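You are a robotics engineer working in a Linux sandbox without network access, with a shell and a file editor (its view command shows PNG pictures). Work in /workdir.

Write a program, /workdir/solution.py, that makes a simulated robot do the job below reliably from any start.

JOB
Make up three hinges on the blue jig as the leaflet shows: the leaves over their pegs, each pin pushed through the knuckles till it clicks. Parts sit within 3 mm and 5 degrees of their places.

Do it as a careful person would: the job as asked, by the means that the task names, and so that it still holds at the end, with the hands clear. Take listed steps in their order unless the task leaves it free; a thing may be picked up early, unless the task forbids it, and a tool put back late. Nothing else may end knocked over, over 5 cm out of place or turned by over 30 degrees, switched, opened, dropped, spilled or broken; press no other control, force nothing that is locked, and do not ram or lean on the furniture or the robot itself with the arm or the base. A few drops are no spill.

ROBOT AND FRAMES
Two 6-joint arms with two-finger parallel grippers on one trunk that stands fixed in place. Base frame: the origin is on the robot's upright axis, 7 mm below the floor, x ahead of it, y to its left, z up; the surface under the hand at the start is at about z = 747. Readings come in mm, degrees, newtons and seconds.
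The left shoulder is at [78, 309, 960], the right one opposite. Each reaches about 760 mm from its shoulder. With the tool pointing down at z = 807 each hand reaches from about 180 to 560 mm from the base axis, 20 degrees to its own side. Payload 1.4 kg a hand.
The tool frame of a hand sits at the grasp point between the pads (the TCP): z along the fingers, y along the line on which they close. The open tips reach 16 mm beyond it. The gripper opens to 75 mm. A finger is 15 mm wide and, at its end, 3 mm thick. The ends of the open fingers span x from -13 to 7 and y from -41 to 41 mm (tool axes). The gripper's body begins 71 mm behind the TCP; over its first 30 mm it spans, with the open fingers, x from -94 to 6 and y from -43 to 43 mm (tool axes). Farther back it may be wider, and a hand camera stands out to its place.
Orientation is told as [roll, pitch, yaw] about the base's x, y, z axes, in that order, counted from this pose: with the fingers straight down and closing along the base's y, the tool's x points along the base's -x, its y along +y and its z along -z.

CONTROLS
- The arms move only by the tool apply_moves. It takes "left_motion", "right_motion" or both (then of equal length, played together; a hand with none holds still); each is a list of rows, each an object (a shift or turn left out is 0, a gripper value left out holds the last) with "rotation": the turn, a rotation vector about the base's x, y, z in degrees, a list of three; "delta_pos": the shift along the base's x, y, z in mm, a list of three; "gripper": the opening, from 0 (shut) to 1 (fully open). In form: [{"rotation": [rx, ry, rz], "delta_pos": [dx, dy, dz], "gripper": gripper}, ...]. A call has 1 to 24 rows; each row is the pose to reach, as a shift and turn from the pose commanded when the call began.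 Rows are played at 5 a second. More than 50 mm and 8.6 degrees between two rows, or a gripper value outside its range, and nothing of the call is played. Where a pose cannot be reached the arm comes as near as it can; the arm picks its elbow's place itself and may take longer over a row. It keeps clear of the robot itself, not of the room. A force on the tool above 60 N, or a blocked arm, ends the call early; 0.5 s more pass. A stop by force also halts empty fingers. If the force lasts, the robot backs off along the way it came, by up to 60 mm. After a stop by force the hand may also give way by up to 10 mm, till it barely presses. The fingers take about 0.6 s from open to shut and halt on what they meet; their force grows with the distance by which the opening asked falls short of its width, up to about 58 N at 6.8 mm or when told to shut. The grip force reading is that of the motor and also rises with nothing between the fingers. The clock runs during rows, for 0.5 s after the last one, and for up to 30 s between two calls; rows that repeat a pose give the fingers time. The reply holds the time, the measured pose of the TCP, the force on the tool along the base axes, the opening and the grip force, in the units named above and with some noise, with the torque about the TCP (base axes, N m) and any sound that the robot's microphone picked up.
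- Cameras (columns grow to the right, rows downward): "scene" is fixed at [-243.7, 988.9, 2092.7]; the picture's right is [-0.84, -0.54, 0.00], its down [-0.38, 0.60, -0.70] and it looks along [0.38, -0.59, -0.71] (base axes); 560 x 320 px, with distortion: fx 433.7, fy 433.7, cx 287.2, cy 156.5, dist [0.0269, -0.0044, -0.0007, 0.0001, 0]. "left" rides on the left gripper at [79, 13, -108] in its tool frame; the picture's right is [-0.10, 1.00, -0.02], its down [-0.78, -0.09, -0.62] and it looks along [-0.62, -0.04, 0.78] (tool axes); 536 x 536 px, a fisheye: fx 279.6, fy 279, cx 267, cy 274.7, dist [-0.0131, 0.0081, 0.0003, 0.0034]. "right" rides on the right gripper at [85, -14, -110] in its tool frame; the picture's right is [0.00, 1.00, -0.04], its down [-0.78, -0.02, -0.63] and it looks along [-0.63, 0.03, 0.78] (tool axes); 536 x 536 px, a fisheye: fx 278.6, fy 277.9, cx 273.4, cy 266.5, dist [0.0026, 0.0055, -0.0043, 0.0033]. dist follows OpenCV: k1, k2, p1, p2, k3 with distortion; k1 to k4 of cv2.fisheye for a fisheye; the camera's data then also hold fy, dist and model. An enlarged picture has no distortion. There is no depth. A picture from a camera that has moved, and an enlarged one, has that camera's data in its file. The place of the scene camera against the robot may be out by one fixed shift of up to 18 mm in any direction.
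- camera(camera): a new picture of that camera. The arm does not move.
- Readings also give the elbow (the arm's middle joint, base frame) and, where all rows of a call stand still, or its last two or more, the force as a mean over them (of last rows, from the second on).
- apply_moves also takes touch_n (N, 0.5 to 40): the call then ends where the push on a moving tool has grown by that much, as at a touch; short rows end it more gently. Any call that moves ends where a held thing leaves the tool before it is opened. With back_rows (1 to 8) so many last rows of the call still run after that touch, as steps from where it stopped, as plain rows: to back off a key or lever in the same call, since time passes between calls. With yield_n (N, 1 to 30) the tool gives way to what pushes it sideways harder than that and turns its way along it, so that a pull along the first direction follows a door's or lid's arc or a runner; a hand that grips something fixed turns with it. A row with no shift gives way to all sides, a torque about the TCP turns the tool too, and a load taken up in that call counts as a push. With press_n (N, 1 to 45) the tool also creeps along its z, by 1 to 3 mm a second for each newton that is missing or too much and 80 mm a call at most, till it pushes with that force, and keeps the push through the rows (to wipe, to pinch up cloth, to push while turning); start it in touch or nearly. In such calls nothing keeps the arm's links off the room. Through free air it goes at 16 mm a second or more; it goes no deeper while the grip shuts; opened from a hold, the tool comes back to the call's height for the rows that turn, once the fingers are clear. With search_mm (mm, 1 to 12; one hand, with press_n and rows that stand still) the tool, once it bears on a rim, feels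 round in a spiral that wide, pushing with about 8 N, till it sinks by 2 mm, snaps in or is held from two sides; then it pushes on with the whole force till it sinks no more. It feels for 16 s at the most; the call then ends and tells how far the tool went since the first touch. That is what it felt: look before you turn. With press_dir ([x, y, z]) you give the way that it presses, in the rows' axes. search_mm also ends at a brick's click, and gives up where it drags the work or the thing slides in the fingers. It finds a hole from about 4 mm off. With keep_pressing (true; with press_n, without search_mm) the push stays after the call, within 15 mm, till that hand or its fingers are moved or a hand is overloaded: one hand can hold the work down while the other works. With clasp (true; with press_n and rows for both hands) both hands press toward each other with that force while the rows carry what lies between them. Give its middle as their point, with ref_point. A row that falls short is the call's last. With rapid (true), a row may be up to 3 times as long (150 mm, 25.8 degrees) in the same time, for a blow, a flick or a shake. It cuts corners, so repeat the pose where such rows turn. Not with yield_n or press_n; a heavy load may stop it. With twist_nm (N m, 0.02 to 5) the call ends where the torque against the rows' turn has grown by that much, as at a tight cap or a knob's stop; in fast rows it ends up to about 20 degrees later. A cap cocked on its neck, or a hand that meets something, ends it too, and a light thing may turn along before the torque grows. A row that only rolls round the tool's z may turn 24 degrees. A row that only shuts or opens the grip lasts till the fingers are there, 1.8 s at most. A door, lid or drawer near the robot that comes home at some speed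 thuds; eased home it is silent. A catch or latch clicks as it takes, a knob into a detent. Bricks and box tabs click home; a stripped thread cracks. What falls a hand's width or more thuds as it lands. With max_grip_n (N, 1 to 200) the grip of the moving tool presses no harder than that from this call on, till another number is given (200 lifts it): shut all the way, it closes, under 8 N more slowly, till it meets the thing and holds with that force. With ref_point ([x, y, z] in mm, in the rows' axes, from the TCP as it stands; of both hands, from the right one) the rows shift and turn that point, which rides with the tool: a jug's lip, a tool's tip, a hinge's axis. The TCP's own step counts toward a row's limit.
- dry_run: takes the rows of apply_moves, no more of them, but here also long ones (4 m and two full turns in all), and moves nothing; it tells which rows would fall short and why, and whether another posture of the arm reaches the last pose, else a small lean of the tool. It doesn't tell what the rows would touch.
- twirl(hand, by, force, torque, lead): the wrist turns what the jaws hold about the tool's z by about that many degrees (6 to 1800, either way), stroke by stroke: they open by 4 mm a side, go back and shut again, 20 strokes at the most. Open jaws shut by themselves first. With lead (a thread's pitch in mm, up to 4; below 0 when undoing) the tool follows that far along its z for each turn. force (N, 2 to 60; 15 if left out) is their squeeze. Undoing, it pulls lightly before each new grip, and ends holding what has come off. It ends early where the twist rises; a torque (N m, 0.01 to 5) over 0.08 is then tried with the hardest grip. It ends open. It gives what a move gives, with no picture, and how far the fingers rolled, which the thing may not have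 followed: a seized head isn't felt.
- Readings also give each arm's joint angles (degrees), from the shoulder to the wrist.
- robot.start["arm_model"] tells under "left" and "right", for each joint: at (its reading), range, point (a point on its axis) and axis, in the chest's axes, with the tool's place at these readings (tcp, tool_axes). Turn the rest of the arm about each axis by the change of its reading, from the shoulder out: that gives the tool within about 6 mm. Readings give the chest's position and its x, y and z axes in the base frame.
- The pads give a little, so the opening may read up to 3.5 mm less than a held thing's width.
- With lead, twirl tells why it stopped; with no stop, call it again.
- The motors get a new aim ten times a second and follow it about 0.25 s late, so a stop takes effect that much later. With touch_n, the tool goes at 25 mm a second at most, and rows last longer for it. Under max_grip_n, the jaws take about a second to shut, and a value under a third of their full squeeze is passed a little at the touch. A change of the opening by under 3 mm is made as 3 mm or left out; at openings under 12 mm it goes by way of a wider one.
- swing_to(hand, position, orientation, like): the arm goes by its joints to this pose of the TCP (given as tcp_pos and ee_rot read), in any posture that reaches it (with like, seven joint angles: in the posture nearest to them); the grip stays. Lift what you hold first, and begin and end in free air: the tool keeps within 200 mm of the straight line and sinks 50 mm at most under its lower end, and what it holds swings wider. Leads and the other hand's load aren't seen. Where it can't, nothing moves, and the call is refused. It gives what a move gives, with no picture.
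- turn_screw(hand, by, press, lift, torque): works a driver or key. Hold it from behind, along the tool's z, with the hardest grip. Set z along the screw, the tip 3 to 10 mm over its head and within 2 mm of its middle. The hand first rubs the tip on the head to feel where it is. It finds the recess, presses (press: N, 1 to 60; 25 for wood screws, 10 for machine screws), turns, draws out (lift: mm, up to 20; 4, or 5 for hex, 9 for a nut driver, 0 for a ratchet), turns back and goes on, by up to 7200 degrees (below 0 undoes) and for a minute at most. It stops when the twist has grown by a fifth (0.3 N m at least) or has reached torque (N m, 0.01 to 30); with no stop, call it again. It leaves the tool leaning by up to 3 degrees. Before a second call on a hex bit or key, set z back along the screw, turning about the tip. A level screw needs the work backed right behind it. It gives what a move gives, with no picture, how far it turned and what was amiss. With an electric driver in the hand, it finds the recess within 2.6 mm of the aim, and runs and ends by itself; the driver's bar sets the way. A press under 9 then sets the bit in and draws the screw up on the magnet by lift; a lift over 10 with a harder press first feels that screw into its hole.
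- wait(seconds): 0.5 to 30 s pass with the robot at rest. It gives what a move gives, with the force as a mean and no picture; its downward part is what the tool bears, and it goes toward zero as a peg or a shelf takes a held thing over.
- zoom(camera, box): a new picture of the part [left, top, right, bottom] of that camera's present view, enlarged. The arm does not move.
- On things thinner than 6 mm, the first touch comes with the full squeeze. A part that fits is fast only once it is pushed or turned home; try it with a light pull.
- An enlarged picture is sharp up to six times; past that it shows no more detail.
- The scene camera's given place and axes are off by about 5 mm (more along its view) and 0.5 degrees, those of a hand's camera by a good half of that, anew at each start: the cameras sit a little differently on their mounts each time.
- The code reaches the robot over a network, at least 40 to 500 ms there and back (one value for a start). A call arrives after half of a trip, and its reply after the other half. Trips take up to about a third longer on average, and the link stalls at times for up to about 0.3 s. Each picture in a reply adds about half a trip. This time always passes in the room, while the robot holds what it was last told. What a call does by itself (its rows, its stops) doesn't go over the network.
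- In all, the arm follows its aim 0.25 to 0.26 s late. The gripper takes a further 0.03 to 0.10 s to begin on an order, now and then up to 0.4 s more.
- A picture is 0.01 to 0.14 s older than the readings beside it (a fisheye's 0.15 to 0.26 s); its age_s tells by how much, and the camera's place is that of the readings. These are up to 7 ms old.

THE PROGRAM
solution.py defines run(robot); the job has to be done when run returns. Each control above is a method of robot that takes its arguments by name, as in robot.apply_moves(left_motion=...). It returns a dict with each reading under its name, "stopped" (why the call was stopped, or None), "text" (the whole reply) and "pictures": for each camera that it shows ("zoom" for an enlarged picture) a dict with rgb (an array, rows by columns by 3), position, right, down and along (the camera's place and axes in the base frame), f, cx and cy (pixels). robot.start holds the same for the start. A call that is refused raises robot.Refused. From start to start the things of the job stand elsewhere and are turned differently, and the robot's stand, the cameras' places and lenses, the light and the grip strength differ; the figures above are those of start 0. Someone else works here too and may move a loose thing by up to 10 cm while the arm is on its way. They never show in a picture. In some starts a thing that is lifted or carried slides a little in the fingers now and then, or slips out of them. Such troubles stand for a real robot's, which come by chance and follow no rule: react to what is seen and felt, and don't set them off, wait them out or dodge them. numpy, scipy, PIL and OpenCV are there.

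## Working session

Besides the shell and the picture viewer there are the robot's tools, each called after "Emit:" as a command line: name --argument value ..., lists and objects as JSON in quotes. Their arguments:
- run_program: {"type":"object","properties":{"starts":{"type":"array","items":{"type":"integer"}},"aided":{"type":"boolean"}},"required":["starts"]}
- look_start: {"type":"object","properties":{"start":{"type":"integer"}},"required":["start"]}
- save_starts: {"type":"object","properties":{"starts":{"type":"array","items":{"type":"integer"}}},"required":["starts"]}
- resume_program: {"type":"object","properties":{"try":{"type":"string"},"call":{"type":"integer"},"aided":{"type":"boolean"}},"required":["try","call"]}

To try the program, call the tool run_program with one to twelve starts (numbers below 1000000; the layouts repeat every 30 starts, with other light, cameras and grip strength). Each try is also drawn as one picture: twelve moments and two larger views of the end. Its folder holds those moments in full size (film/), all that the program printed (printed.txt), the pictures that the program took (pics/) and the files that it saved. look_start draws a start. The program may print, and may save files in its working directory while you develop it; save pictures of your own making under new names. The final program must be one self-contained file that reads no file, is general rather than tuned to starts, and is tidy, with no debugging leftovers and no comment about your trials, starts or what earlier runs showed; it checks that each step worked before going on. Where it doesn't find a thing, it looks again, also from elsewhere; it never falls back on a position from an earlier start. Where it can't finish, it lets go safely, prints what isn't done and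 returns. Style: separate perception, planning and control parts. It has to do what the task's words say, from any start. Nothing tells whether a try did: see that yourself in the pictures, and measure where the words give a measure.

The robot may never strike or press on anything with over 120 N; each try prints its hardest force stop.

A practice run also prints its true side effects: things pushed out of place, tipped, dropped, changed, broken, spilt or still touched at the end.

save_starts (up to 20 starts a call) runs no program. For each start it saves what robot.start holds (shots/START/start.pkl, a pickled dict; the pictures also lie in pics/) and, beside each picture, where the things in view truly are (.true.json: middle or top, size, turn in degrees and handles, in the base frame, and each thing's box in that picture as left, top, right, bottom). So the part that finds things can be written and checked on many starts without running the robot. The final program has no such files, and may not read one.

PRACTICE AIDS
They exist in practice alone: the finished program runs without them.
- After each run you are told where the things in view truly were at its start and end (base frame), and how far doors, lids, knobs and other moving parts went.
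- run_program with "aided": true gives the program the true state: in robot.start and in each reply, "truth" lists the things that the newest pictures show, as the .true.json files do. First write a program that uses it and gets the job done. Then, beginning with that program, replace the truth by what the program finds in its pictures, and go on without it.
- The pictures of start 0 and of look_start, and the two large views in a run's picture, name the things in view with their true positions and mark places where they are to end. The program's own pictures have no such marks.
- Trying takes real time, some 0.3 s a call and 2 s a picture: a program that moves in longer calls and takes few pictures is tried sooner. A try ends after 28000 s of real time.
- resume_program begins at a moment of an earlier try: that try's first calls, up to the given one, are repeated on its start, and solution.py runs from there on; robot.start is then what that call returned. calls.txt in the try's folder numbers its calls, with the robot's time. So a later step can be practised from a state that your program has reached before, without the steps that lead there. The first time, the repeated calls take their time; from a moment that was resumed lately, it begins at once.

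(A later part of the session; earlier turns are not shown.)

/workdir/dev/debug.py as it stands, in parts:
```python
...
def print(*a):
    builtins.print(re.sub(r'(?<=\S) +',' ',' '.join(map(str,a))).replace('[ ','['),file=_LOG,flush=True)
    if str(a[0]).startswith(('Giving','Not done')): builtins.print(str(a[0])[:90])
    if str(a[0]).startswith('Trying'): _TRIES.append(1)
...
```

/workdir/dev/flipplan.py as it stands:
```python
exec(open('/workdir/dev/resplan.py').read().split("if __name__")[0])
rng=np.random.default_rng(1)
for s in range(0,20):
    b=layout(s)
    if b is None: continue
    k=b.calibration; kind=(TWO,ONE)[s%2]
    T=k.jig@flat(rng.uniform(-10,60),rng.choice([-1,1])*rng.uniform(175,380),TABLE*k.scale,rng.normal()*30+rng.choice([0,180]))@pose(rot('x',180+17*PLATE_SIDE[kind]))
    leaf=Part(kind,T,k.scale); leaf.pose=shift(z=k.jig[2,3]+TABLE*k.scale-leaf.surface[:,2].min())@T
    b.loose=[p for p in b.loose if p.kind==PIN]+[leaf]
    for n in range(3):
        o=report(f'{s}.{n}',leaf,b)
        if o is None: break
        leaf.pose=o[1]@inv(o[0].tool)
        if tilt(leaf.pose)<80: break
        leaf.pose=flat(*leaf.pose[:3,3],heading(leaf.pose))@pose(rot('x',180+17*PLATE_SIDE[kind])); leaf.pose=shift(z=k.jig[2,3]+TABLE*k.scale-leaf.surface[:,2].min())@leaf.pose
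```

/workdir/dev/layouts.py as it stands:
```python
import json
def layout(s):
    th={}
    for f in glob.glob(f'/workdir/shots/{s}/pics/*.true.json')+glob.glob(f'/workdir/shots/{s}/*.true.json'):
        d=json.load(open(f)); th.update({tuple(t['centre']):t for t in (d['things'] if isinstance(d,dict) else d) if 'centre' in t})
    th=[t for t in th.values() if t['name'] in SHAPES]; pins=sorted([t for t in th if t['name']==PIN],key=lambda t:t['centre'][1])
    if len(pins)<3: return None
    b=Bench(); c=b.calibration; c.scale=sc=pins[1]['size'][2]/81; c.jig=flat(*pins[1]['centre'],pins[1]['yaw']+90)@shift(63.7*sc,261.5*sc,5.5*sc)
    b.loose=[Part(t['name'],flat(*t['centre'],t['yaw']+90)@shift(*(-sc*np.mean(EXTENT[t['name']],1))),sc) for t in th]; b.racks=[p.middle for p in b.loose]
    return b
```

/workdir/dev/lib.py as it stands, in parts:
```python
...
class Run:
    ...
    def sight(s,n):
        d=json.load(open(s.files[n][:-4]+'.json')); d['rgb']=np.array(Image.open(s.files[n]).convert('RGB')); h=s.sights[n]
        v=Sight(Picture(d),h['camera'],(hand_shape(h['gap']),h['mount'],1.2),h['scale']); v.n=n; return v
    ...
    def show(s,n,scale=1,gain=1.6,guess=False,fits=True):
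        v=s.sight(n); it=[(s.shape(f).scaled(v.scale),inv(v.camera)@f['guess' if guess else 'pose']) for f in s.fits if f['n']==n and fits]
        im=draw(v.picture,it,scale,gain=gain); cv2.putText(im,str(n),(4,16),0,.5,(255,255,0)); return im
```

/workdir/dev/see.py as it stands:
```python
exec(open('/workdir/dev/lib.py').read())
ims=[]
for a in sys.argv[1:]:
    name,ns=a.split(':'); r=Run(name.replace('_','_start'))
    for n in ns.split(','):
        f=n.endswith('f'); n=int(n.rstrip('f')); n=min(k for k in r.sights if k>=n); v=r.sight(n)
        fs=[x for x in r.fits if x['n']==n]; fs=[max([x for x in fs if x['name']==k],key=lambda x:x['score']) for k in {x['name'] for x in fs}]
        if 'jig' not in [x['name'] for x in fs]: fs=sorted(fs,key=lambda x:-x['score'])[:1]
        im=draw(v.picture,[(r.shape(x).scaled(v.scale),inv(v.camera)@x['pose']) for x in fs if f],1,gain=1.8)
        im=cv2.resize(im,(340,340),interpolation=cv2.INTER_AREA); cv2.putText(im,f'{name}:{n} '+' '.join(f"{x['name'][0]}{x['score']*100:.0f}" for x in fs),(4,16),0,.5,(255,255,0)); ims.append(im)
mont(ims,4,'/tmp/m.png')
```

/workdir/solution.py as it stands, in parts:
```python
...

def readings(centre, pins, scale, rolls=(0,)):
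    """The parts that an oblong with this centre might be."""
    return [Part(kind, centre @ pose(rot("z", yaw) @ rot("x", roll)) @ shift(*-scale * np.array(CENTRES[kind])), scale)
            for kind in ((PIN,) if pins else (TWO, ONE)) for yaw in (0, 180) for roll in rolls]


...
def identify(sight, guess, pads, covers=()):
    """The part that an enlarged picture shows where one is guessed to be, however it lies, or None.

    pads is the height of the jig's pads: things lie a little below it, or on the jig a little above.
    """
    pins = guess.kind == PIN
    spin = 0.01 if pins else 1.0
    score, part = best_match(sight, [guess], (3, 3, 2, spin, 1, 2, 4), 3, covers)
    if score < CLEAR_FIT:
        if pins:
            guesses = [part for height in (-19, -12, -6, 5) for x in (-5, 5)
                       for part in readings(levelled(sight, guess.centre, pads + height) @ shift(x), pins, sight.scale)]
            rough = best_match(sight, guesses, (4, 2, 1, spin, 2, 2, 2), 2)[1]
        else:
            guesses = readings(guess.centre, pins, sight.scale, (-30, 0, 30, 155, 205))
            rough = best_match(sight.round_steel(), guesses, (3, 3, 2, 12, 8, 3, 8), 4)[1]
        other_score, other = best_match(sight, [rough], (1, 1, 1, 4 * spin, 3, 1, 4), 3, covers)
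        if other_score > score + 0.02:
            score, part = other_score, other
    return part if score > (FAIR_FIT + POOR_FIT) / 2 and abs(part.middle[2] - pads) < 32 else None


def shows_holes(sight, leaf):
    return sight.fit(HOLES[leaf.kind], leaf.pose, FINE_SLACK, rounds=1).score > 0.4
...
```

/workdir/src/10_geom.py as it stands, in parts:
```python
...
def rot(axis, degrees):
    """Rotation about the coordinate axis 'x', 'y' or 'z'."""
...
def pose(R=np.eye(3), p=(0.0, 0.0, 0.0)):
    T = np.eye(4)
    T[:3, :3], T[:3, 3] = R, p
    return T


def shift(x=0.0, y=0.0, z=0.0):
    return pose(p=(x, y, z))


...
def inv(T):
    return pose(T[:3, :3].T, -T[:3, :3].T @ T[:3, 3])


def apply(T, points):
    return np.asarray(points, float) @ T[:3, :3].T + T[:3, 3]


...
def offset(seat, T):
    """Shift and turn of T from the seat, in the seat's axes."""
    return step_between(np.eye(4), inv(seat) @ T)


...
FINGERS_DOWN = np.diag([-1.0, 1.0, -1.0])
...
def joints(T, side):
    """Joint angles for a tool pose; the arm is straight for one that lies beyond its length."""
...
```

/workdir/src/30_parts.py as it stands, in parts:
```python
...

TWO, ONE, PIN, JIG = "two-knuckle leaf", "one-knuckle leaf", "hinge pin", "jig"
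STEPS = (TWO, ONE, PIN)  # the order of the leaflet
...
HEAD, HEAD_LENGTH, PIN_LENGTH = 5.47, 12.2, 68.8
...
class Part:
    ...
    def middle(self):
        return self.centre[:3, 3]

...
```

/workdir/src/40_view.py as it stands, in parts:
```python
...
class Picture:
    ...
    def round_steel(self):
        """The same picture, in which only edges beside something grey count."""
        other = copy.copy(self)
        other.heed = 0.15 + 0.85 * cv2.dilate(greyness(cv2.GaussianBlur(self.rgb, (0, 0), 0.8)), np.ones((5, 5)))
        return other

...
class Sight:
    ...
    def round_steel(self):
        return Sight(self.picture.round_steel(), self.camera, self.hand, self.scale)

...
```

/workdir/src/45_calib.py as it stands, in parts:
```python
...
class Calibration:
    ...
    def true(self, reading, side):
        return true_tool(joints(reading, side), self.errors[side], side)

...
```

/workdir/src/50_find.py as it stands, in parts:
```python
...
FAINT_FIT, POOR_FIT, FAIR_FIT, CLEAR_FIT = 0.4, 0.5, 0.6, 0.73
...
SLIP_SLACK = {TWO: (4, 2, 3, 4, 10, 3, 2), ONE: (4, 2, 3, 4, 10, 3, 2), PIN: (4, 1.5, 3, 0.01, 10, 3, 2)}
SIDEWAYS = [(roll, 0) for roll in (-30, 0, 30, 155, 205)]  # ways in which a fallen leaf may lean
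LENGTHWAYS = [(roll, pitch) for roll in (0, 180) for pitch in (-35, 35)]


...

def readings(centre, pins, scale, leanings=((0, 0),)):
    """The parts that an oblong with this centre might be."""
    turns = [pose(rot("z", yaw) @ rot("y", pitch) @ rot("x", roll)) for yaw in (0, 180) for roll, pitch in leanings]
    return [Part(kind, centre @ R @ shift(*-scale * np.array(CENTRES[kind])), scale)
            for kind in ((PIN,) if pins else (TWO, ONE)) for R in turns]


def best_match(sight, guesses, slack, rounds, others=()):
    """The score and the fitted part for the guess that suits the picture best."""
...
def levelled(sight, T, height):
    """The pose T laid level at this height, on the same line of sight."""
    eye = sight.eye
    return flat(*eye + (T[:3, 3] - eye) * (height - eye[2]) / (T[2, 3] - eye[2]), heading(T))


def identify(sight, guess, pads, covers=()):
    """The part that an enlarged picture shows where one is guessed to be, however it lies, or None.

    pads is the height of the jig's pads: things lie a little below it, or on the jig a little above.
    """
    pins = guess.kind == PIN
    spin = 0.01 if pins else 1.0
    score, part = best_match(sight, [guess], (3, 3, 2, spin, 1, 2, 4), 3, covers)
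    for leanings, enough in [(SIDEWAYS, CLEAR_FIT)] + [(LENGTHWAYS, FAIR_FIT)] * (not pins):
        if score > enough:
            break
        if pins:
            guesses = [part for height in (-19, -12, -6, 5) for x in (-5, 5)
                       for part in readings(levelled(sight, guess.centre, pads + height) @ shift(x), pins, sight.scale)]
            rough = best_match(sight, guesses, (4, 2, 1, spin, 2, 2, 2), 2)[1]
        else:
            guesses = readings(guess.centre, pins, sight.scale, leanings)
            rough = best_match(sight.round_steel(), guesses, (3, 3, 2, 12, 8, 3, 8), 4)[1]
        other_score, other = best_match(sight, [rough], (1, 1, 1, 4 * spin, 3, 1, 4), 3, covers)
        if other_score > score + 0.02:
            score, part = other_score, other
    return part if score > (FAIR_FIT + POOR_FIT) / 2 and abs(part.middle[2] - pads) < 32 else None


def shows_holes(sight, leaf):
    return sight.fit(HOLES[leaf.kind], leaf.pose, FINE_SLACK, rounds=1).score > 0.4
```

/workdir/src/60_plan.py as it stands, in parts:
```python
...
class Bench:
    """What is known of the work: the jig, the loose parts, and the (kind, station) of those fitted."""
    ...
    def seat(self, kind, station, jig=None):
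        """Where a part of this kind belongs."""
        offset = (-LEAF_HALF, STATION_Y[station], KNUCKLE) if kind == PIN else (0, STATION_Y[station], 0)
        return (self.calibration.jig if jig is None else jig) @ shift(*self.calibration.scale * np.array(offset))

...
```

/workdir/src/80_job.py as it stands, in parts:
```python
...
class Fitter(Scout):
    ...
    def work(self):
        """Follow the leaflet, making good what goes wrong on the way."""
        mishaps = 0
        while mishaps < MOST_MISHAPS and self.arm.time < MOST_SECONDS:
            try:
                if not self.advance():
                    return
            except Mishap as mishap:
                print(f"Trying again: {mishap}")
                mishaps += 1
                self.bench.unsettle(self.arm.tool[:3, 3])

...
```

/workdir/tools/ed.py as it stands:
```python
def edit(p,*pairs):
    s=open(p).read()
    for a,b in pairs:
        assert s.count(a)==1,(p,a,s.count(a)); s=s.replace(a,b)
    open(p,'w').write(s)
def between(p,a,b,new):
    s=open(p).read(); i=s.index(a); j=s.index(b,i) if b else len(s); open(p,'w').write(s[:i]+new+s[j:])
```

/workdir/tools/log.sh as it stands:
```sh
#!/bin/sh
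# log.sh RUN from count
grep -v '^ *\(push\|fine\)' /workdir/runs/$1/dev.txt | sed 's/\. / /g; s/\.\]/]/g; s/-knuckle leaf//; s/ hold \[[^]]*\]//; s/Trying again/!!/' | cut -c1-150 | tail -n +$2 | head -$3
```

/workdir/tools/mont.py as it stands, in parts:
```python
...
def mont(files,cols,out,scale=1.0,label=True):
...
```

```bash
cd /workdir && cat > /tmp/e.py <<'EOF'
exec(open('tools/ed.py').read())
edit('src/50_find.py',
('''def readings(centre, pins, scale, leanings=((0, 0),)):
    """The parts that an oblong with this centre might be."""
    turns = [pose(rot("z", yaw) @ rot("y", pitch) @ rot("x", roll)) for yaw in (0, 180) for roll, pitch in leanings]
''','''def readings(centre, pins, scale, rolls=(0,)):
    """The parts that an oblong with this centre might be."""
    turns = [pose(rot("z", yaw) @ rot("x", roll)) for yaw in (0, 180) for roll in rolls]
'''),
("""SIDEWAYS = [(roll, 0) for roll in (-30, 0, 30, 155, 205)]  # ways in which a fallen leaf may lean
LENGTHWAYS = [(roll, pitch) for roll in (0, 180) for pitch in (-35, 35)]
""",""))
between('src/50_find.py','    for leanings, enough in','def shows_holes','''    if score < CLEAR_FIT:
        if pins:
            guesses = [part for height in (-19, -12, -6, 5) for x in (-5, 5)
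                       for part in readings(levelled(sight, guess.centre, pads + height) @ shift(x), pins, sight.scale)]
            rough = best_match(sight, guesses, (4, 2, 1, spin, 2, 2, 2), 2)[1]
        else:
            guesses = readings(guess.centre, pins, sight.scale, (-30, 0, 30, 155, 205))
            rough = best_match(sight.round_steel(), guesses, (3, 3, 2, 12, 8, 3, 8), 4)[1]
        other_score, other = best_match(sight, [rough], (1, 1, 1, 4 * spin, 3, 1, 4), 3, covers)
        if other_score > score + 0.02:
            score, part = other_score, other
    return part if score > (FAIR_FIT + POOR_FIT) / 2 and abs(part.middle[2] - pads) < 32 else None


''')
EOF
python /tmp/e.py && cat dev/resplan.py | head -20 && time python dev/flipplan.py | cut -c1-170 | head -30
```

```text
exec(open('/workdir/dev/lib.py').read()); exec(open('/workdir/dev/layouts.py').read())
np.set_printoptions(precision=0,suppress=True,linewidth=200)
C=pickle.load(open('/tmp/lost.pkl','rb')); R=pickle.load(open('/tmp/lostres.pkl','rb'))
def report(tag,leaf,b):
    t=time.time(); g=rescuing_grasp(leaf,b); J=b.calibration.jig
    if g is None: print(tag,'NONE',offset(J,leaf.pose)); return
    b.loose.remove(leaf); c,T=landing(Part(leaf.kind,inv(g.tool),leaf.scale),g.side,leaf.pose,b); b.loose.append(leaf)
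    print(tag,leaf.kind[:3],offset(J,leaf.pose),int(b.is_stranded(leaf)),g.side[0],f'w{g.width:.0f} x{g.tool[0,3]:.0f} bite {g.bite:.1f} c{g.cost:.1f}',tool_values(leaf.pose@g.tool)[3:],'->',tool_values(T)[3:],f'tilt {tilt(T@inv(g.tool)):.0f} h{heading(inv(J)@T@inv(g.tool)):.0f} c{c:.1f} {time.time()-t:.1f}s')
    return g,T
if __name__=='__main__':
  for i,(c,o) in enumerate(zip(C,R)):
    r=Run(c['run']); b=Bench(); k=b.calibration; k.errors,k.mounts,k.jig,k.scale=r.cal
    leaf=Part(c['kind'],[x[1] for x in o if x[1] is not None][-1],k.scale); b.loose=[leaf]
    b.fitted={(TWO,m) for m in re.findall(r'place_leaf two (\w+)',open(r.dir+'/dev.txt').read())}
    report(i,leaf,b)
0.0 two [  26.  205.  -11.  -58. -163.   24.] 1 l w23 x-24 bite 6.0 c-0.4 [52. 42.  0.] -> [-135.  -55.   -5.] tilt 66 h-46 c4.0 0.5s
1.0 one [ 12. 345. -12. 161.  25.   4.] 1 l w24 x-3 bite 3.4 c2.6 [-61. -30.  13.] -> [-60.  60. -15.] tilt 70 h5 c3.7 0.2s
2.0 two [  28. -329.  -12. -161.  -23.    3.] 1 r w23 x-25 bite 6.0 c-0.4 [-83.  42.  -0.] -> [-90. -55. -15.] tilt 67 h9 c3.5 0.3s
3.0 one [  13. -237.  -11.   27. -173.  -26.] 1 r w24 x0 bite 6.0 c-0.4 [-61.  42.  -0.] -> [135. -50.  -5.] tilt 71 h34 c4.3 0.5s
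4.0 two [  -1. -217.  -11. -163.   11.   -2.] 1 r w23 x-24 bite 6.0 c0.6 [ 71. -30.  -0.] -> [90. 65. 15.] tilt 69 h11 c3.8 0.3s
5.0 one [  43. -274.  -12.  158.   43.    6.] 1 r w44 x-14 bite 2.8 c2.4 [44. 42. -1.] -> [-60. -60.   0.] tilt 78 h106 c7.7 0.4s
6.0 two [  57. -286.  -12.  -19. -175.   26.] 1 r w24 x25 bite 6.0 c-0.4 [80. 42.  0.] -> [-90. -55.  15.] tilt 67 h-3 c3.4 0.3s
7.0 one [   1. -281.  -12.   89. -144.  -22.] 1 r w25 x-0 bite 6.0 c-0.4 [-30.  42.  -0.] -> [105. -55.   0.] tilt 66 h19 c3.6 0.2s
8.0 two [  34. -301.  -12.  -30.  173.  -26.] 1 r w44 x40 bite 2.5 c2.6 [31. 42. -1.] -> [-75. -65. -15.] tilt 70 h-47 c4.4 0.3s
9.0 one [  -7.  269.  -12.    8. -177.  -26.] 1 l w25 x0 bite 6.0 c-0.4 [-73.  42.  -0.] -> [-135.  -55.   -0.] tilt 66 h123 c4.7 0.4s
10.0 two [  35.  297.  -12.   -3. -178.   27.] 1 l w24 x25 bite 5.3 c0.4 [-82. -30.   0.] -> [ 30.  65. -15.] tilt 69 h-70 c4.5 0.3s
11.0 one [  49.  280.  -12.    2. -178.  -27.] 1 l w24 x0 bite 6.0 c-0.4 [-75.  42.  -0.] -> [105. -55.   5.] tilt 66 h1 c3.7 0.2s
12.0 two [  0. 315. -12. -15. 176. -26.] 1 l w24 x25 bite 5.3 c0.4 [-78. -30.   0.] -> [ 30.  65. -15.] tilt 69 h-62 c4.4 0.3s
13.0 one [   3.  214.  -12.   40. -170.  -25.] 1 l w24 x-0 bite 6.0 c-0.4 [-60.  42.  -0.] -> [ 90. -55.  -0.] tilt 66 h-4 c4.4 0.3s
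14.0 two [  50.  355.  -11.  -56. -164.   24.] 1 l w23 x-24 bite 6.0 c-0.4 [40. 42.  0.] -> [-135.  -50.   15.] tilt 72 h-32 c5.0 0.8s
15.0 one [  9. 307. -11. 158. -42.  -6.] 1 l w24 x0 bite 6.0 c-0.2 [75. 42.  0.] -> [ 90. -50.   0.] tilt 71 h-14 c4.2 0.3s
16.0 two [  48.  219.  -12. -163.  -10.    2.] 1 l w23 x-25 bite 6.0 c-0.4 [-90.  42.  -0.] -> [-135.  -55.   -5.] tilt 66 h-38 c3.8 0.4s
17.0 one [  46.  206.  -11.   54. -164.  -25.] 1 l w24 x-0 bite 6.0 c-0.4 [-38.  42.  -0.] -> [-135.  -55.   -0.] tilt 66 h120 c4.8 0.4s
18.0 two [  53.  296.  -11. -163.  -11.    2.] 1 l w23 x-24 bite 6.0 c-0.4 [-75.  42.  -0.] -> [-135.  -55.  -15.] tilt 67 h-52 c4.0 0.5s
19.0 one [  37. -344.  -12.    5.  177.   27.] 1 r w23 x2 bite 3.6 c1.6 [-84.  42.  13.] -> [120. -50. -15.] tilt 68 h34 c3.6 0.3s
real	0m7.580s
user	0m7.524s
sys	0m0.040s
```

```bash
cd /workdir && for s in 6 12 13 16 3 8 9; do echo "== $s"; grep -B1 '^Trying' runs/020_start$s/dev.txt | grep -v '^--' | paste - - | grep -v INJECTED | sed 's/\. / /g; s/-knuckle leaf//; s/Trying again/!!/' | cut -c1-190; done; grep -h cpu runs/020_start*/dev.txt | tr '\n' ' '
```

```text
== 6
[75-76] 130s pick two left p42 w24 at [5 39 -16 26 0 0] gap-width 51.1 hold None t72 o47	!!: the two does not lie as it was seen
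[80-81] 149s pick two left p42 w24 at [5 40 -16 26 0 0] gap-width 51.1 hold None t72 t52	!!: the two does not lie as it was seen
== 12
[73-87] 159s pick two left p42 w42 at [8 180 -14 179 -4 0] gap-width 8.9 hold None t79 t77 t22	!!: the fingers do not get hold of the two
[296-298] 524s review right j53 j53 j75 t20	!!: the two of the right hinge is not in its place
== 13
[516-519] 887s place_pin right j56 j56	!!: stopped in row 8 (right hand): the held thing left the tool; the commanded pose is now the measured one
[594-610] 1015s pick hin left p20 w12 at [-121 -99 -22 0 2 -3] gap-width -2.3 hold [-3 5.3 -5.8 0.7 0.7 0 ] h86 h84 h41 h40	!!: the hinge pin is not seen in the hand
== 16
[177-183] 318s pick one right p15 w24 at [35 -230 -7 21 -1 9] gap-width -24.1 hold [0.3 1 0.8 0.2 -0.2 0 ] o77 o81	!!: stopped in row 6 (right hand): the held thing left the tool; the comman
== 3
== 8
[129-131] 186s review left j62 j74 t17	!!: the two of the left hinge is not in its place
[322-344] 514s pick one left p42 w32 at [7 -50 -13 1 172 -53] gap-width 8.7 hold None o68 o68 o70 o75	!!: the fingers do not get hold of the one
[361-383] 564s pick one left p30 w26 at [4 99 2 0 0 0] gap-width 9.2 hold None o51 o86 o77 o71	!!: the fingers do not get hold of the one
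[415-418] 618s review left j70 j80 t82 j75 o75	!!: the one of the left hinge is not in its place
   aside [548 -39 801 14 20 5.] [430 -42 750 15 20 5.] 1	!!: the right arm did not get to the table
   aside [437 -38 773 15 21 6.] [430 -42 750 15 20 5.] 1	!!: the right arm did not get to the table
[564-660] 902s place_pin right j66 j74 h84 j72 j70 j74 h83 j72 j57 j73 h83 j72 j66 j74	!!: the pin does not find the bore
== 9
[325-328] 520s review right j61 j72 t71 j73 o59	!!: the one of the right hinge is not in its place
cpu 7874 cpu 135 cpu 246 cpu 191 cpu 622 cpu 183 cpu 183 cpu 1267 
```

```bash
cd /workdir && tools/log.sh 020_start8 1 400 | grep -v '^   at' | awk '/^\[(3[4-9][0-9]|4[0-9][0-9]|5[0-9][0-9]|6[0-9][0-9]|7[0-2][0-9])-/{p=1} p' | grep -v 'seated? 0.[789]. \[-\?0' | cut -c1-125 | head -64; python dev/see.py 020_8:357f,375f,418f,570f,580,660 020_13:604f,610f 020_6:76f 020_9:328f 020_12:298f,87
```

```text
[347-350] 520s review left j67 j80 t80 j79 o80
[351-353] 523s review middle j69 j67 t86
   seated? 0.66 [-0.2 -0.1 0.4 -0 -0 0.2]
[354-356] 526s review right j70 j78 t66
[358-360] 528s scan left one[4 99 2 0 0 0] t90 o81
   excess -24.5
   excess -24.5
[361-383] 564s pick one left p30 w26 at [4 99 2 0 0 0] gap-width 9.2 hold None o51 o86 o77 o71
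!!: the fingers do not get hold of the one
   seated? 0.82 [-1.1 -0.2 0.4 -0 0.1 -0.9]
[384-387] 569s review left j66 j78 t82 j74 o78
[388-390] 572s review middle j67 j66 t87
[392-394] 575s scan left one[5 -43 -16 -35 0 0] t69 t66 t47 o74
[395-406] 602s pick one left p30 w26 at [5 -43 -16 -35 0 0] gap-width -1.2 o74 o67 o82
   aside [536 39 786 -77 30 -1] [409 65 753 -75 -5 0] 1
[408-414] 613s lower [-116 23 -26 1 0 2] -> [-116 23 -26 0 0 2] 
   seated? 0.82 [-1.3 -0.2 0.5 -0 0.2 -0.8]
   seated? 0.75 [-2.5 1.6 2.2 -0.7 1.1 -0.6]
[415-418] 618s review left j70 j80 t82 j75 o75
!!: the one of the left hinge is not in its place
   seated? 0.75 [-1.2 -0.3 0.5 -0 0.2 -0.8]
[419-421] 620s review left j68 j74 t75
[422-424] 623s review middle j69 j75 t85
[425-427] 626s review right j69 j80 t88
[429-431] 629s scan left one[-115 23 -25 0 0 2] o82 o76
   seated? 0.81 [-1.2 -0.2 0.4 -0 0.2 -0.8]
[432-435] 633s review left j70 j79 t81 j75 o76
[436-449] 656s pick one right p20 w45 at [-115 23 -25 0 0 2] gap-width -1.1 o90 o90 o89
[450-451] 661s place_leaf one right 
!!: INJECTED drop
   aside [548 -39 801 14 20 5] [430 -42 750 15 20 5] 1
!!: the right arm did not get to the table
   aside [437 -38 773 15 21 6] [430 -42 750 15 20 5] 1
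!!: the right arm did not get to the table
   aside [436 -37 772 15 21 6] [430 -42 750 15 20 5] 1
[458-460] 673s lower [-116 -77 -26 1 0 2] -> [-104 -68 -8 2 -2 2] 
[461-464] 677s review middle j71 j79 t87
[465-467] 680s review right j70 j82 t89
[469-470] 682s scan right one[-126 -82 -26 -2 1 3] o76
[471-485] 700s pick one right p20 w45 at [-126 -82 -26 -2 1 3] gap-width -1.1 o89 o88 o88
[486-504] 721s place_leaf one right j72 o86 j75 j74 j81 o74
[505-512] 731s pick one right p30 w45 at [52 -270 -14 0 0 -11] gap-width -1.1 o88 o88 o87
[513-527] 750s place_leaf one middle j70 o88 j71 j83 j75 o73
[528-538] 764s pick hin right p15 w12 at [-102 -222 -8 0 0 0] gap-width -1.5 h80 h77 h75
[539-540] 767s place_pin right 
!!: INJECTED drop
[543-546] 772s review right j68 j77 t81 j76 o77
[548-548] 776s scan right 
[550-551] 779s scan right hin[-132 -185 -21 0 3 14] h89
[552-563] 794s pick hin right p15 w12 at [-132 -185 -21 0 3 14] gap-width -1.5 h83 h83 h87
   entered? [2.2 -0.7 -8.6 -0.9 2.5 0.2] [3.9 -2.9 -8.2 -0.9 2.5 0.1]
   entered? [2.2 1.2 -7.5 -0.9 2.8 0.5] [3.5 -1.2 -7.7 -0.9 2.8 0.3]
   entered? [2.2 0.9 -7.8 -0.7 2.5 0.4] [3.8 -1.5 -7.8 -0.7 2.6 0.2]
   entered? [2 0.2 -7.6 -0.8 2.9 0.4] [3 -2.1 -8.5 -0.7 3 0.2]
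   entered? [2 2.2 -7.7 -0.9 2.7 0.6] [3.1 -0.9 -8.4 -0.8 2.8 0.3]
   entered? [8.6 0.4 -6.7 -0.5 1.7 0.3] [9.9 -1.9 -6.8 -0.4 1.7 0.2]
   entered? [2.1 0.9 -6.3 -0.8 2.6 0.5] [3.5 -1.6 -7.4 -0.8 2.6 0.3]
   entered? [1.9 1.2 -7.2 -0.6 2.8 0.6] [3.6 -1.5 -7.9 -0.5 2.9 0.3]
[564-660] 902s place_pin right j66 j74 h84 j72 j70 j74 h83 j72 j57 j73 h83 j72 j66 j74
!!: the pin does not find the bore
   aside [408 -60 773 13 14 -1] [359 -66 749 15 15 0] 1
[662-668] 913s lower [-181 -101 -20 0 0 2] -> [-180 -99 -20 0 -1 2] 
[669-672] 916s review right j67 j79 t78 j74 o81
[674-675] 919s scan right hin[-179 -99 -22 0 2 2] h82
```

View /tmp/m.png

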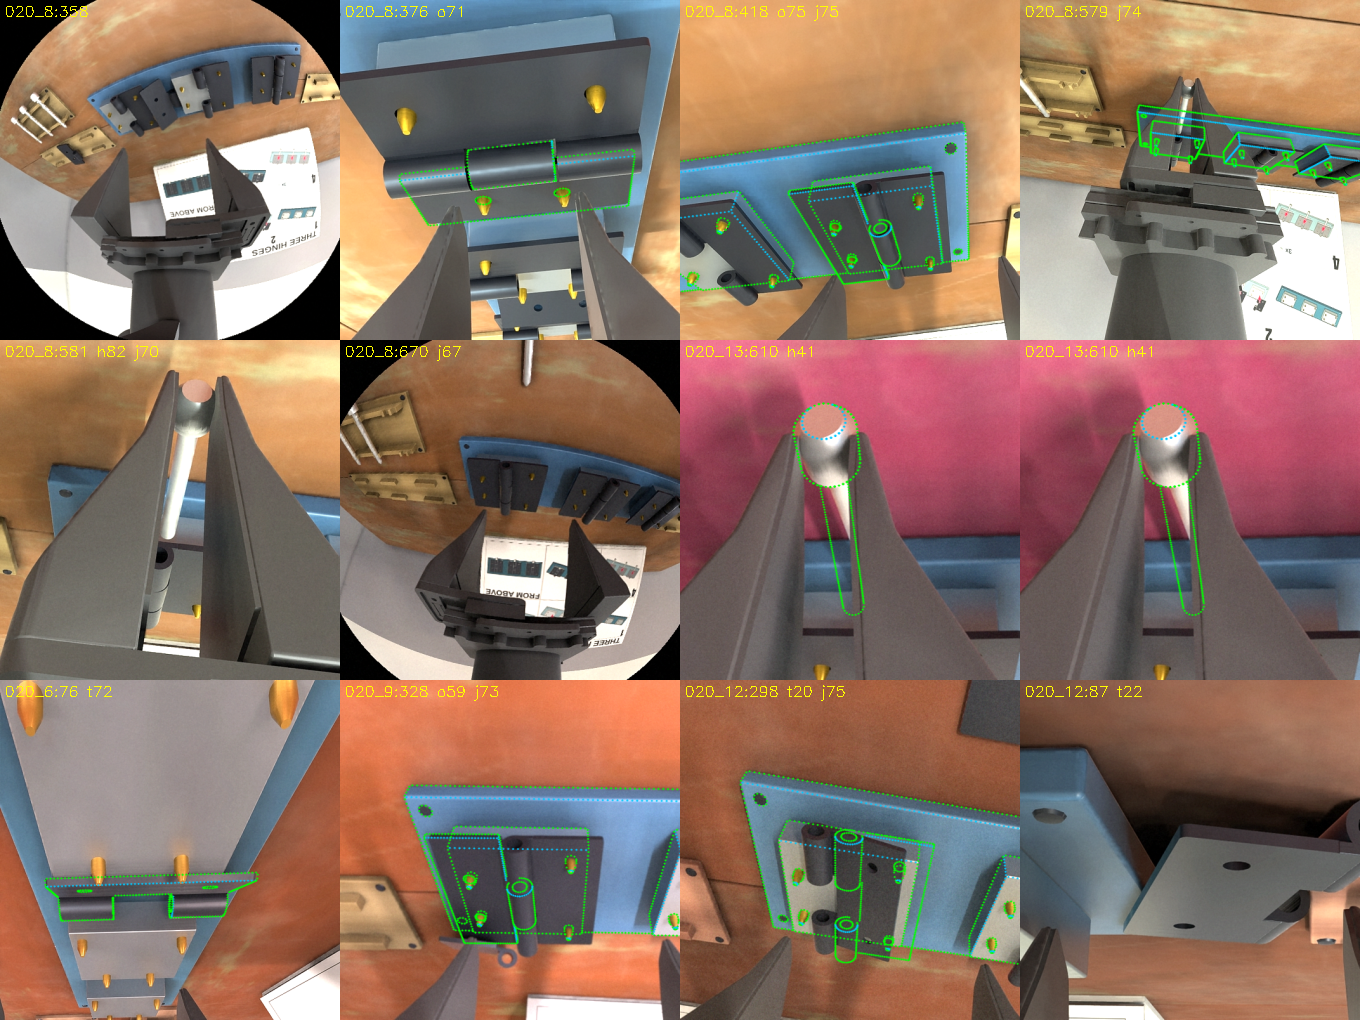

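```bash
cd /workdir && grep -A3 -B1 'entered' runs/020_start8/dev.txt | grep 'fine\|entered' | head -24 | cut -c1-110; python - <<'EOF'
exec(open('dev/lib.py').read())
np.set_printoptions(precision=2,suppress=True,linewidth=200)
r=Run('020_start8')
for f in r.fits:
    if 560<f['n']<720 and f['name']==PIN:
        h=r.sights[f['n']]; tool=h['camera']@h['mount']; hold=inv(tool)@f['pose']
        print(f['n'],round(f['score'],2),hold[:3,3],apply(hold,(PIN_LENGTH*h['scale'],0,0)),f['doubt'][[0,1,2,4,5]])
ims=[]
for n in (581,582):
    ims.append(cv2.resize(r.show(n,1,gain=1.8),(680,680)))
mont(ims,2,'/tmp/m.png')
EOF
```

```text
   fine 0.73 [-0.3 -0.04 -0.38 0.04 -0.01 -0.03]
   entered? [2.2 -0.7 -8.6 -0.9 2.5 0.2] [3.9 -2.9 -8.2 -0.9 2.5 0.1]
   fine 0.7 [-0.21 -0.12 -0.27 0.02 -0. -0.02]
   entered? [2.2 1.2 -7.5 -0.9 2.8 0.5] [3.5 -1.2 -7.7 -0.9 2.8 0.3]
   fine 0.72 [-0.38 -0.18 -0.54 0.05 -0.01 -0.03]
   entered? [2.2 0.9 -7.8 -0.7 2.5 0.4] [3.8 -1.5 -7.8 -0.7 2.6 0.2]
   fine 0.67 [0.25 0.04 0.26 -0.03 0. 0.03]
   entered? [2. 0.2 -7.6 -0.8 2.9 0.4] [3. -2.1 -8.5 -0.7 3. 0.2]
   fine 0.66 [0.21 0.15 0.15 -0.01 -0. 0.02]
   entered? [2. 2.2 -7.7 -0.9 2.7 0.6] [3.1 -0.9 -8.4 -0.8 2.8 0.3]
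   fine 0.7 [-0.38 -0.17 -0.55 0.06 -0.01 -0.04]
   entered? [8.6 0.4 -6.7 -0.5 1.7 0.3] [9.9 -1.9 -6.8 -0.4 1.7 0.2]
   fine 0.57 [0.22 0.44 0.21 0.02 0. -0.01]
   entered? [2.1 0.9 -6.3 -0.8 2.6 0.5] [3.5 -1.6 -7.4 -0.8 2.6 0.3]
   fine 0.66 [0.02 -0.15 -0.05 0. -0. 0. ]
   entered? [1.9 1.2 -7.2 -0.6 2.8 0.6] [3.6 -1.5 -7.9 -0.5 2.9 0.3]
   fine 0.66 [-0.15 -0.1 -0.2 0.02 -0. -0.01]
   entered? [2. 1.3 -6.5 -0.6 2.3 0.4] [3.9 -1.3 -6.9 -0.6 2.4 0.3]
   fine 0.71 [-0.24 -0.1 -0.33 0.04 -0. -0.03]
   entered? [2.1 1.5 -7.2 -0.9 2.7 0.5] [3.6 -1.2 -7.4 -0.9 2.7 0.3]
   fine 0.69 [-0.26 -0.02 -0.41 0.04 -0.01 -0.02]
   entered? [2. 1.3 -7.3 -0.8 2.5 0.5] [3.7 -1.4 -7.5 -0.7 2.6 0.4]
   fine 0.71 [-0.24 -0.08 -0.35 0.04 -0.01 -0.02]
   entered? [2.2 1.1 -8. -0.9 2.7 0.4] [3.6 -1.2 -8.1 -1. 2.8 0.3]
563 0.87 [-10.92   0.04  14.75] [-84.64  -0.44  34.24] [0.18 0.03 0.14 0.25 0.05]
567 0.83 [-11.05   0.04  14.89] [-84.81  -0.43  34.21] [0.28 0.04 0.2  0.37 0.07]
581 0.82 [-11.     0.21  14.9 ] [-84.67   0.6   34.57] [0.28 0.04 0.21 0.35 0.07]
591 0.81 [-11.08   0.12  15.04] [-84.87   0.4   34.26] [0.29 0.04 0.22 0.36 0.07]
605 0.82 [-10.86   0.07  14.76] [-84.69   0.36  33.81] [0.28 0.04 0.21 0.35 0.07]
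619 0.83 [-10.88   0.1   14.76] [-84.79   0.38  33.52] [0.28 0.04 0.21 0.38 0.07]
631 0.84 [-10.99   0.14  14.86] [-85.     0.36  33.23] [0.28 0.04 0.21 0.38 0.07]
640 0.83 [-10.85   0.11  14.77] [-84.71   0.51  33.7 ] [0.29 0.04 0.22 0.37 0.07]
647 0.83 [-10.87   0.11  14.86] [-84.68   0.45  34.  ] [0.29 0.04 0.21 0.38 0.07]
675 0.82 [ 59.42  -4.02 112.76] [-12.12  16.22 129.73] [0.1  0.02 0.29 0.17 0.04]
677 0.85 [ 2.21 -1.73 55.54] [-71.4   -2.05  75.41] [0.17 0.02 0.2  0.09 0.02]
680 0.81 [-6.97 -1.69 27.67] [-80.71  -1.84  47.09] [0.17 0.02 0.15 0.06 0.02]
685 0.72 [-9.36  0.03 15.12] [-82.99   0.06  34.96] [0.21 0.03 0.15 0.28 0.05]
685 0.71 [-9.42  0.04 15.19] [-83.04   0.07  35.04] [0.21 0.03 0.15 0.3  0.05]
689 0.89 [-9.58  0.05 15.36] [-83.3    0.09  34.87] [0.26 0.04 0.19 0.35 0.06]
703 0.86 [-9.67  0.08 15.49] [-83.38   0.2   35.02] [0.27 0.04 0.2  0.37 0.07]
717 0.86 [-9.61  0.08 15.41] [-83.31   0.27  34.98] [0.26 0.04 0.2  0.36 0.06]
```

View /tmp/m.png

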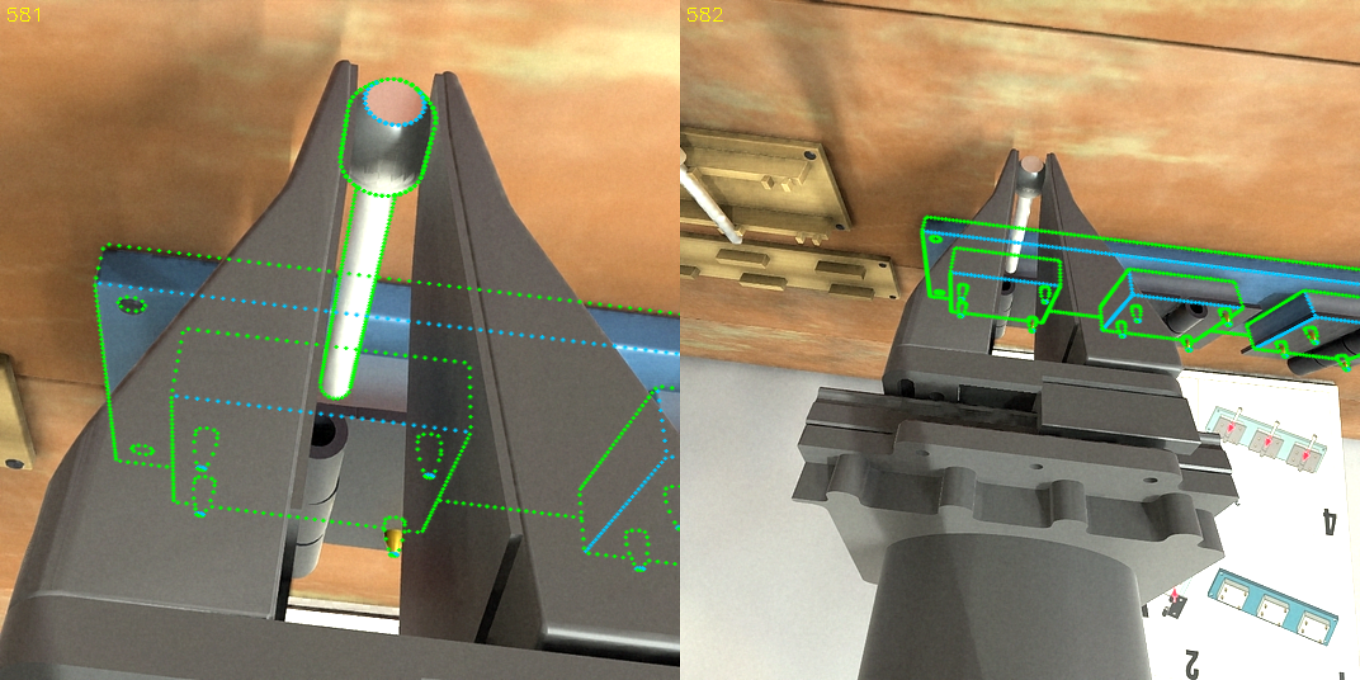

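```bash
cd /workdir && cat > dev/tippath.py <<'EOF'
exec(open('/workdir/dev/lib.py').read())
np.set_printoptions(precision=1,suppress=True,linewidth=200)
r=Run(sys.argv[1]); a,b_=int(sys.argv[2]),int(sys.argv[3]); st=sys.argv[4]
b=Bench(); k=b.calibration; k.errors,k.mounts,k.jig,k.scale=r.cal
hold=jig=None
for n in range(a,b_):
    name,kw,rep=r.calls[n]
    if n in r.sights:
        h=r.sights[n]; side=h['side']; tool=h['camera']@h['mount']
        for f in r.fits:
            if f['n']==n and f['name']==PIN: hold=inv(tool)@f['pose']
            if f['n']==n and f['name']=='jig':
                print(n,'jig',round(f['score'],2),offset(b.seat(PIN,st),b.seat(PIN,st,f['pose'])))
                if n-1 in r.sights: jig=f['pose']
    elif hold is not None and jig is not None:
        R=Rotation.from_euler("xyz",rep[f"{side}_ee_rot"],degrees=True).as_matrix(); T=pose(R@FINGERS_DOWN,rep[f"{side}_tcp_pos"])
        print(n,offset(b.seat(PIN,st,jig),k.true(T,side)@hold@shift(PIN_LENGTH*k.scale))[[0,1,2,4,5]],np.array(rep[f'{side}_ft_force']),joints(T,side))
EOF
python dev/tippath.py 020_start8 581 605 right; python dev/tippath.py 020_start8 703 732 right; grep 'entered' runs/020_start8/dev.txt | tail -n +9 | cut -c1-50
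```

```text
581 jig 0.7 [-1.8  1.2  1.1 -0.2 -0.2 -0.1]
582 jig 0.71 [-1.6  1.3  1.4 -0.2 -0.2 -0.1]
583 [-4.3  0.4 -2.   0.2  0.2] [-2.2 -0.7 -0.3] [ 33.   43.3  92.1  29.5  -5.5 -18.6]
584 [-4.9 -0.1 -2.1  0.2 -0.1] [ 0.4  0.  -0.9] [ 33.1  43.3  92.2  29.6  -5.8 -18.9]
585 [-4.9 -0.4 -1.3  0.1 -0.1] [ 1.2  1.2 -1.6] [ 33.   43.1  92.4  29.4  -5.7 -18.9]
586 [-4.4 -0.7 -0.2  0.4  0. ] [-4.9 -2.9  1.4] [ 32.9  43.2  91.7  30.3  -5.6 -18.6]
587 [ 1.5  0.7 -1.5  0.2  0. ] [-1.5 -0.7 -0.3] [ 32.8  44.4  90.   30.7  -5.7 -18.6]
588 [ 3.3 -1.3 -8.   2.8  0.3] [-3.2 -1.2  0.8] [ 32.3  47.1  85.4  35.1  -5.2 -17.9]
589 jig 0.73 [-0.5 -1.2  0.9 -0.2 -0.2 -0.2]
590 [-11.4   1.6  -3.8   0.4   0.4] [ 1.6 -0.6 -0.7] [ 33.4  42.6  93.8  28.9  -5.6 -18.9]
591 jig 0.72 [-1.9  1.3  0.9 -0.2 -0.3 -0. ]
592 jig 0.72 [-1.5  1.4  1.5 -0.2 -0.3  0. ]
593 [-4.4  1.4 -0.5 -0.   0.1] [-2.2 -0.3  0.1] [ 33.1  43.2  92.   29.7  -5.4 -18.7]
594 [-4.9  0.2 -0.6  0.3  0. ] [0.5 0.4 0.4] [ 33.   43.3  91.8  30.2  -5.4 -18.6]
595 [-5.   0.1 -0.9  0.1  0.1] [ 0.5  1.  -0.5] [ 33.   43.2  92.   29.8  -5.7 -18.6]
596 [-5.   0.1 -0.9  0.1  0.1] [ 1.1  0.5 -0.2] [ 33.   43.2  92.   29.8  -5.7 -18.6]
597 [-5.   0.1 -0.9  0.1  0.1] [ 0.9  0.4 -0.3] [ 33.   43.2  92.   29.8  -5.7 -18.6]
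598 [-5.2  0.3 -1.2  0.3 -0. ] [-0.4 -1.  -0.7] [ 33.   43.3  91.9  30.   -5.3 -18.7]
599 [-5.1 -0.  -1.   0.2  0. ] [-0.4 -1.   0.2] [ 33.   43.2  92.   29.9  -5.5 -18.6]
600 [-5.1 -0.  -1.   0.2  0. ] [ 0.3  0.  -0.7] [ 33.   43.2  92.   29.9  -5.5 -18.6]
601 [ 3.   0.5 -1.1  0.1  0. ] [-1.3 -0.7  0.5] [ 32.7  44.7  89.4  31.   -5.5 -18.3]
602 [ 3.4 -1.6 -8.4  2.6  0.2] [-3.  -0.5  0.2] [ 32.3  47.1  85.5  34.9  -5.1 -17.8]
603 jig 0.74 [-0.4 -1.1  0.8 -0.2 -0.2 -0.2]
604 [-11.7   1.1  -3.4   0.4   0.2] [0.7 0.9 0. ] [ 33.4  42.5  93.9  28.9  -5.4 -18.8]
703 jig 0.71 [-1.8  1.2  1.2 -0.2 -0.3 -0.1]
704 jig 0.71 [-1.6  1.3  1.5 -0.3 -0.3 -0.1]
705 [-4.7  1.2 -0.2  0.1  0.1] [-1.4 -0.8  0.1] [ 33.   43.2  91.7  30.   -5.3 -18.5]
706 [-4.6  1.3  0.5  0.1  0.1] [-1.8 -0.4 -0.4] [ 33.   43.1  91.6  30.1  -5.3 -18.5]
707 [-4.1  0.3 -1.1  0.2  0.1] [-1.5  0.1  0.1] [ 32.9  43.4  91.5  30.1  -5.3 -18.4]
708 [-4.1 -0.2 -1.4  0.  -0. ] [0.7 0.3 0.5] [ 32.9  43.3  91.8  29.7  -5.5 -18.5]
709 [-4.3  0.3 -1.3  0.   0. ] [-0.5  0.5 -0.9] [ 32.9  43.3  91.8  29.7  -5.4 -18.5]
710 [-4.3  0.3 -1.3  0.   0. ] [ 0.9  0.2 -1. ] [ 32.9  43.3  91.8  29.7  -5.4 -18.5]
711 [-4.3  0.3 -1.3  0.   0. ] [0.7 0.6 0.2] [ 32.9  43.3  91.8  29.7  -5.4 -18.5]
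712 [-4.6  0.7 -1.3  0.   0. ] [ 0.4  0.1 -0.6] [ 33.   43.3  91.9  29.7  -5.4 -18.6]
713 [ 1.7  1.5 -1.5  0.2  0.2] [-2.2 -0.5  0. ] [ 32.8  44.6  89.3  31.1  -5.5 -18.2]
714 [ 3.3 -1.3 -7.8  2.7  0.3] [-2.5 -0.5  0.3] [ 32.3  47.2  84.9  35.5  -5.3 -17.7]
715 jig 0.75 [-0.4 -1.5  1.  -0.2 -0.2 -0.3]
716 [-12.9  -0.2  -3.1   0.4   0.2] [ 0.9  1.3 -0.8] [ 33.4  42.3  93.9  29.1  -5.8 -18.7]
717 jig 0.69 [-1.9  1.3  1.1 -0.2 -0.3 -0.1]
718 jig 0.72 [-1.7  1.3  1.5 -0.3 -0.3 -0.1]
719 [-5.   0.5 -0.6  0.2  0.1] [-1.8  0.2  0.3] [ 33.1  43.2  91.7  30.1  -5.7 -18.6]
720 [-4.9  0.4 -0.5  0.   0. ] [ 1.1 -0.1  0.3] [ 33.2  43.2  91.9  29.9  -6.  -18.7]
721 [-4.9  0.3 -0.8  0.3  0.1] [-0.1  1.1 -0.4] [ 32.9  43.2  91.8  29.9  -5.5 -18.5]
722 [-5.7  0.5 -1.6  0.2  0.1] [-3.7 -2.6 -0.3] [ 33.1  43.2  91.9  29.9  -5.8 -18.6]
723 [-4.7 -0.1 -0.3  0.1  0.1] [-1.2 -0.1 -0.8] [ 33.   43.1  91.8  30.   -5.7 -18.5]
724 [ 2.8  0.3 -1.2 -0.   0.1] [-2.1 -0.9  0.7] [ 32.7  44.5  89.6  30.6  -5.7 -18.2]
725 [ 3.4 -1.4 -8.   2.6  0.4] [-3.5 -0.8  0.3] [ 32.3  47.   85.5  34.8  -5.2 -17.6]
726 jig 0.74 [-0.3 -1.4  0.9 -0.2 -0.3 -0.2]
727 [-11.6   0.9  -4.3   0.7   0.2] [ 0.8  1.1 -0.5] [ 33.3  42.8  93.3  29.4  -5.5 -18.7]
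728 jig 0.71 [-1.9  1.   0.9 -0.1 -0.3 -0.1]
729 jig 0.72 [-1.6  1.1  1.3 -0.2 -0.3 -0.1]
730 [-4.9  1.5 -1.5  0.   0.2] [-1.4 -0.9  0.5] [ 33.   43.2  92.1  29.4  -5.5 -18.5]
731 [-5.   1.4 -1.2  0.   0.2] [-1.9 -0.8  0.1] [ 33.   43.2  92.1  29.4  -5.5 -18.5]
   entered? [2. 1.3 -6.5 -0.6 2.3 0.4] [3.9 -1.3 -
   entered? [2.1 1.5 -7.2 -0.9 2.7 0.5] [3.6 -1.2 
   entered? [2. 1.3 -7.3 -0.8 2.5 0.5] [3.7 -1.4 -
   entered? [2.2 1.1 -8. -0.9 2.7 0.4] [3.6 -1.2 -
   entered? [1.9 1.8 -7.6 -0.6 2.7 0.5] [3.7 -0.9 
   entered? [5.4 2.8 -7.2 -0.4 2. 0.7] [7.8 0.7 -7
   entered? [15.1 0.7 -0.4 -0.4 -0.1 0.2] [15.8 -1
   entered? [15.9 -0.2 -0.6 -0.1 0.2 0. ] [16. -0.
   entered? [17.1 -0.8 -0.5 -0.1 -0.3 -0. ] [17.4 
```

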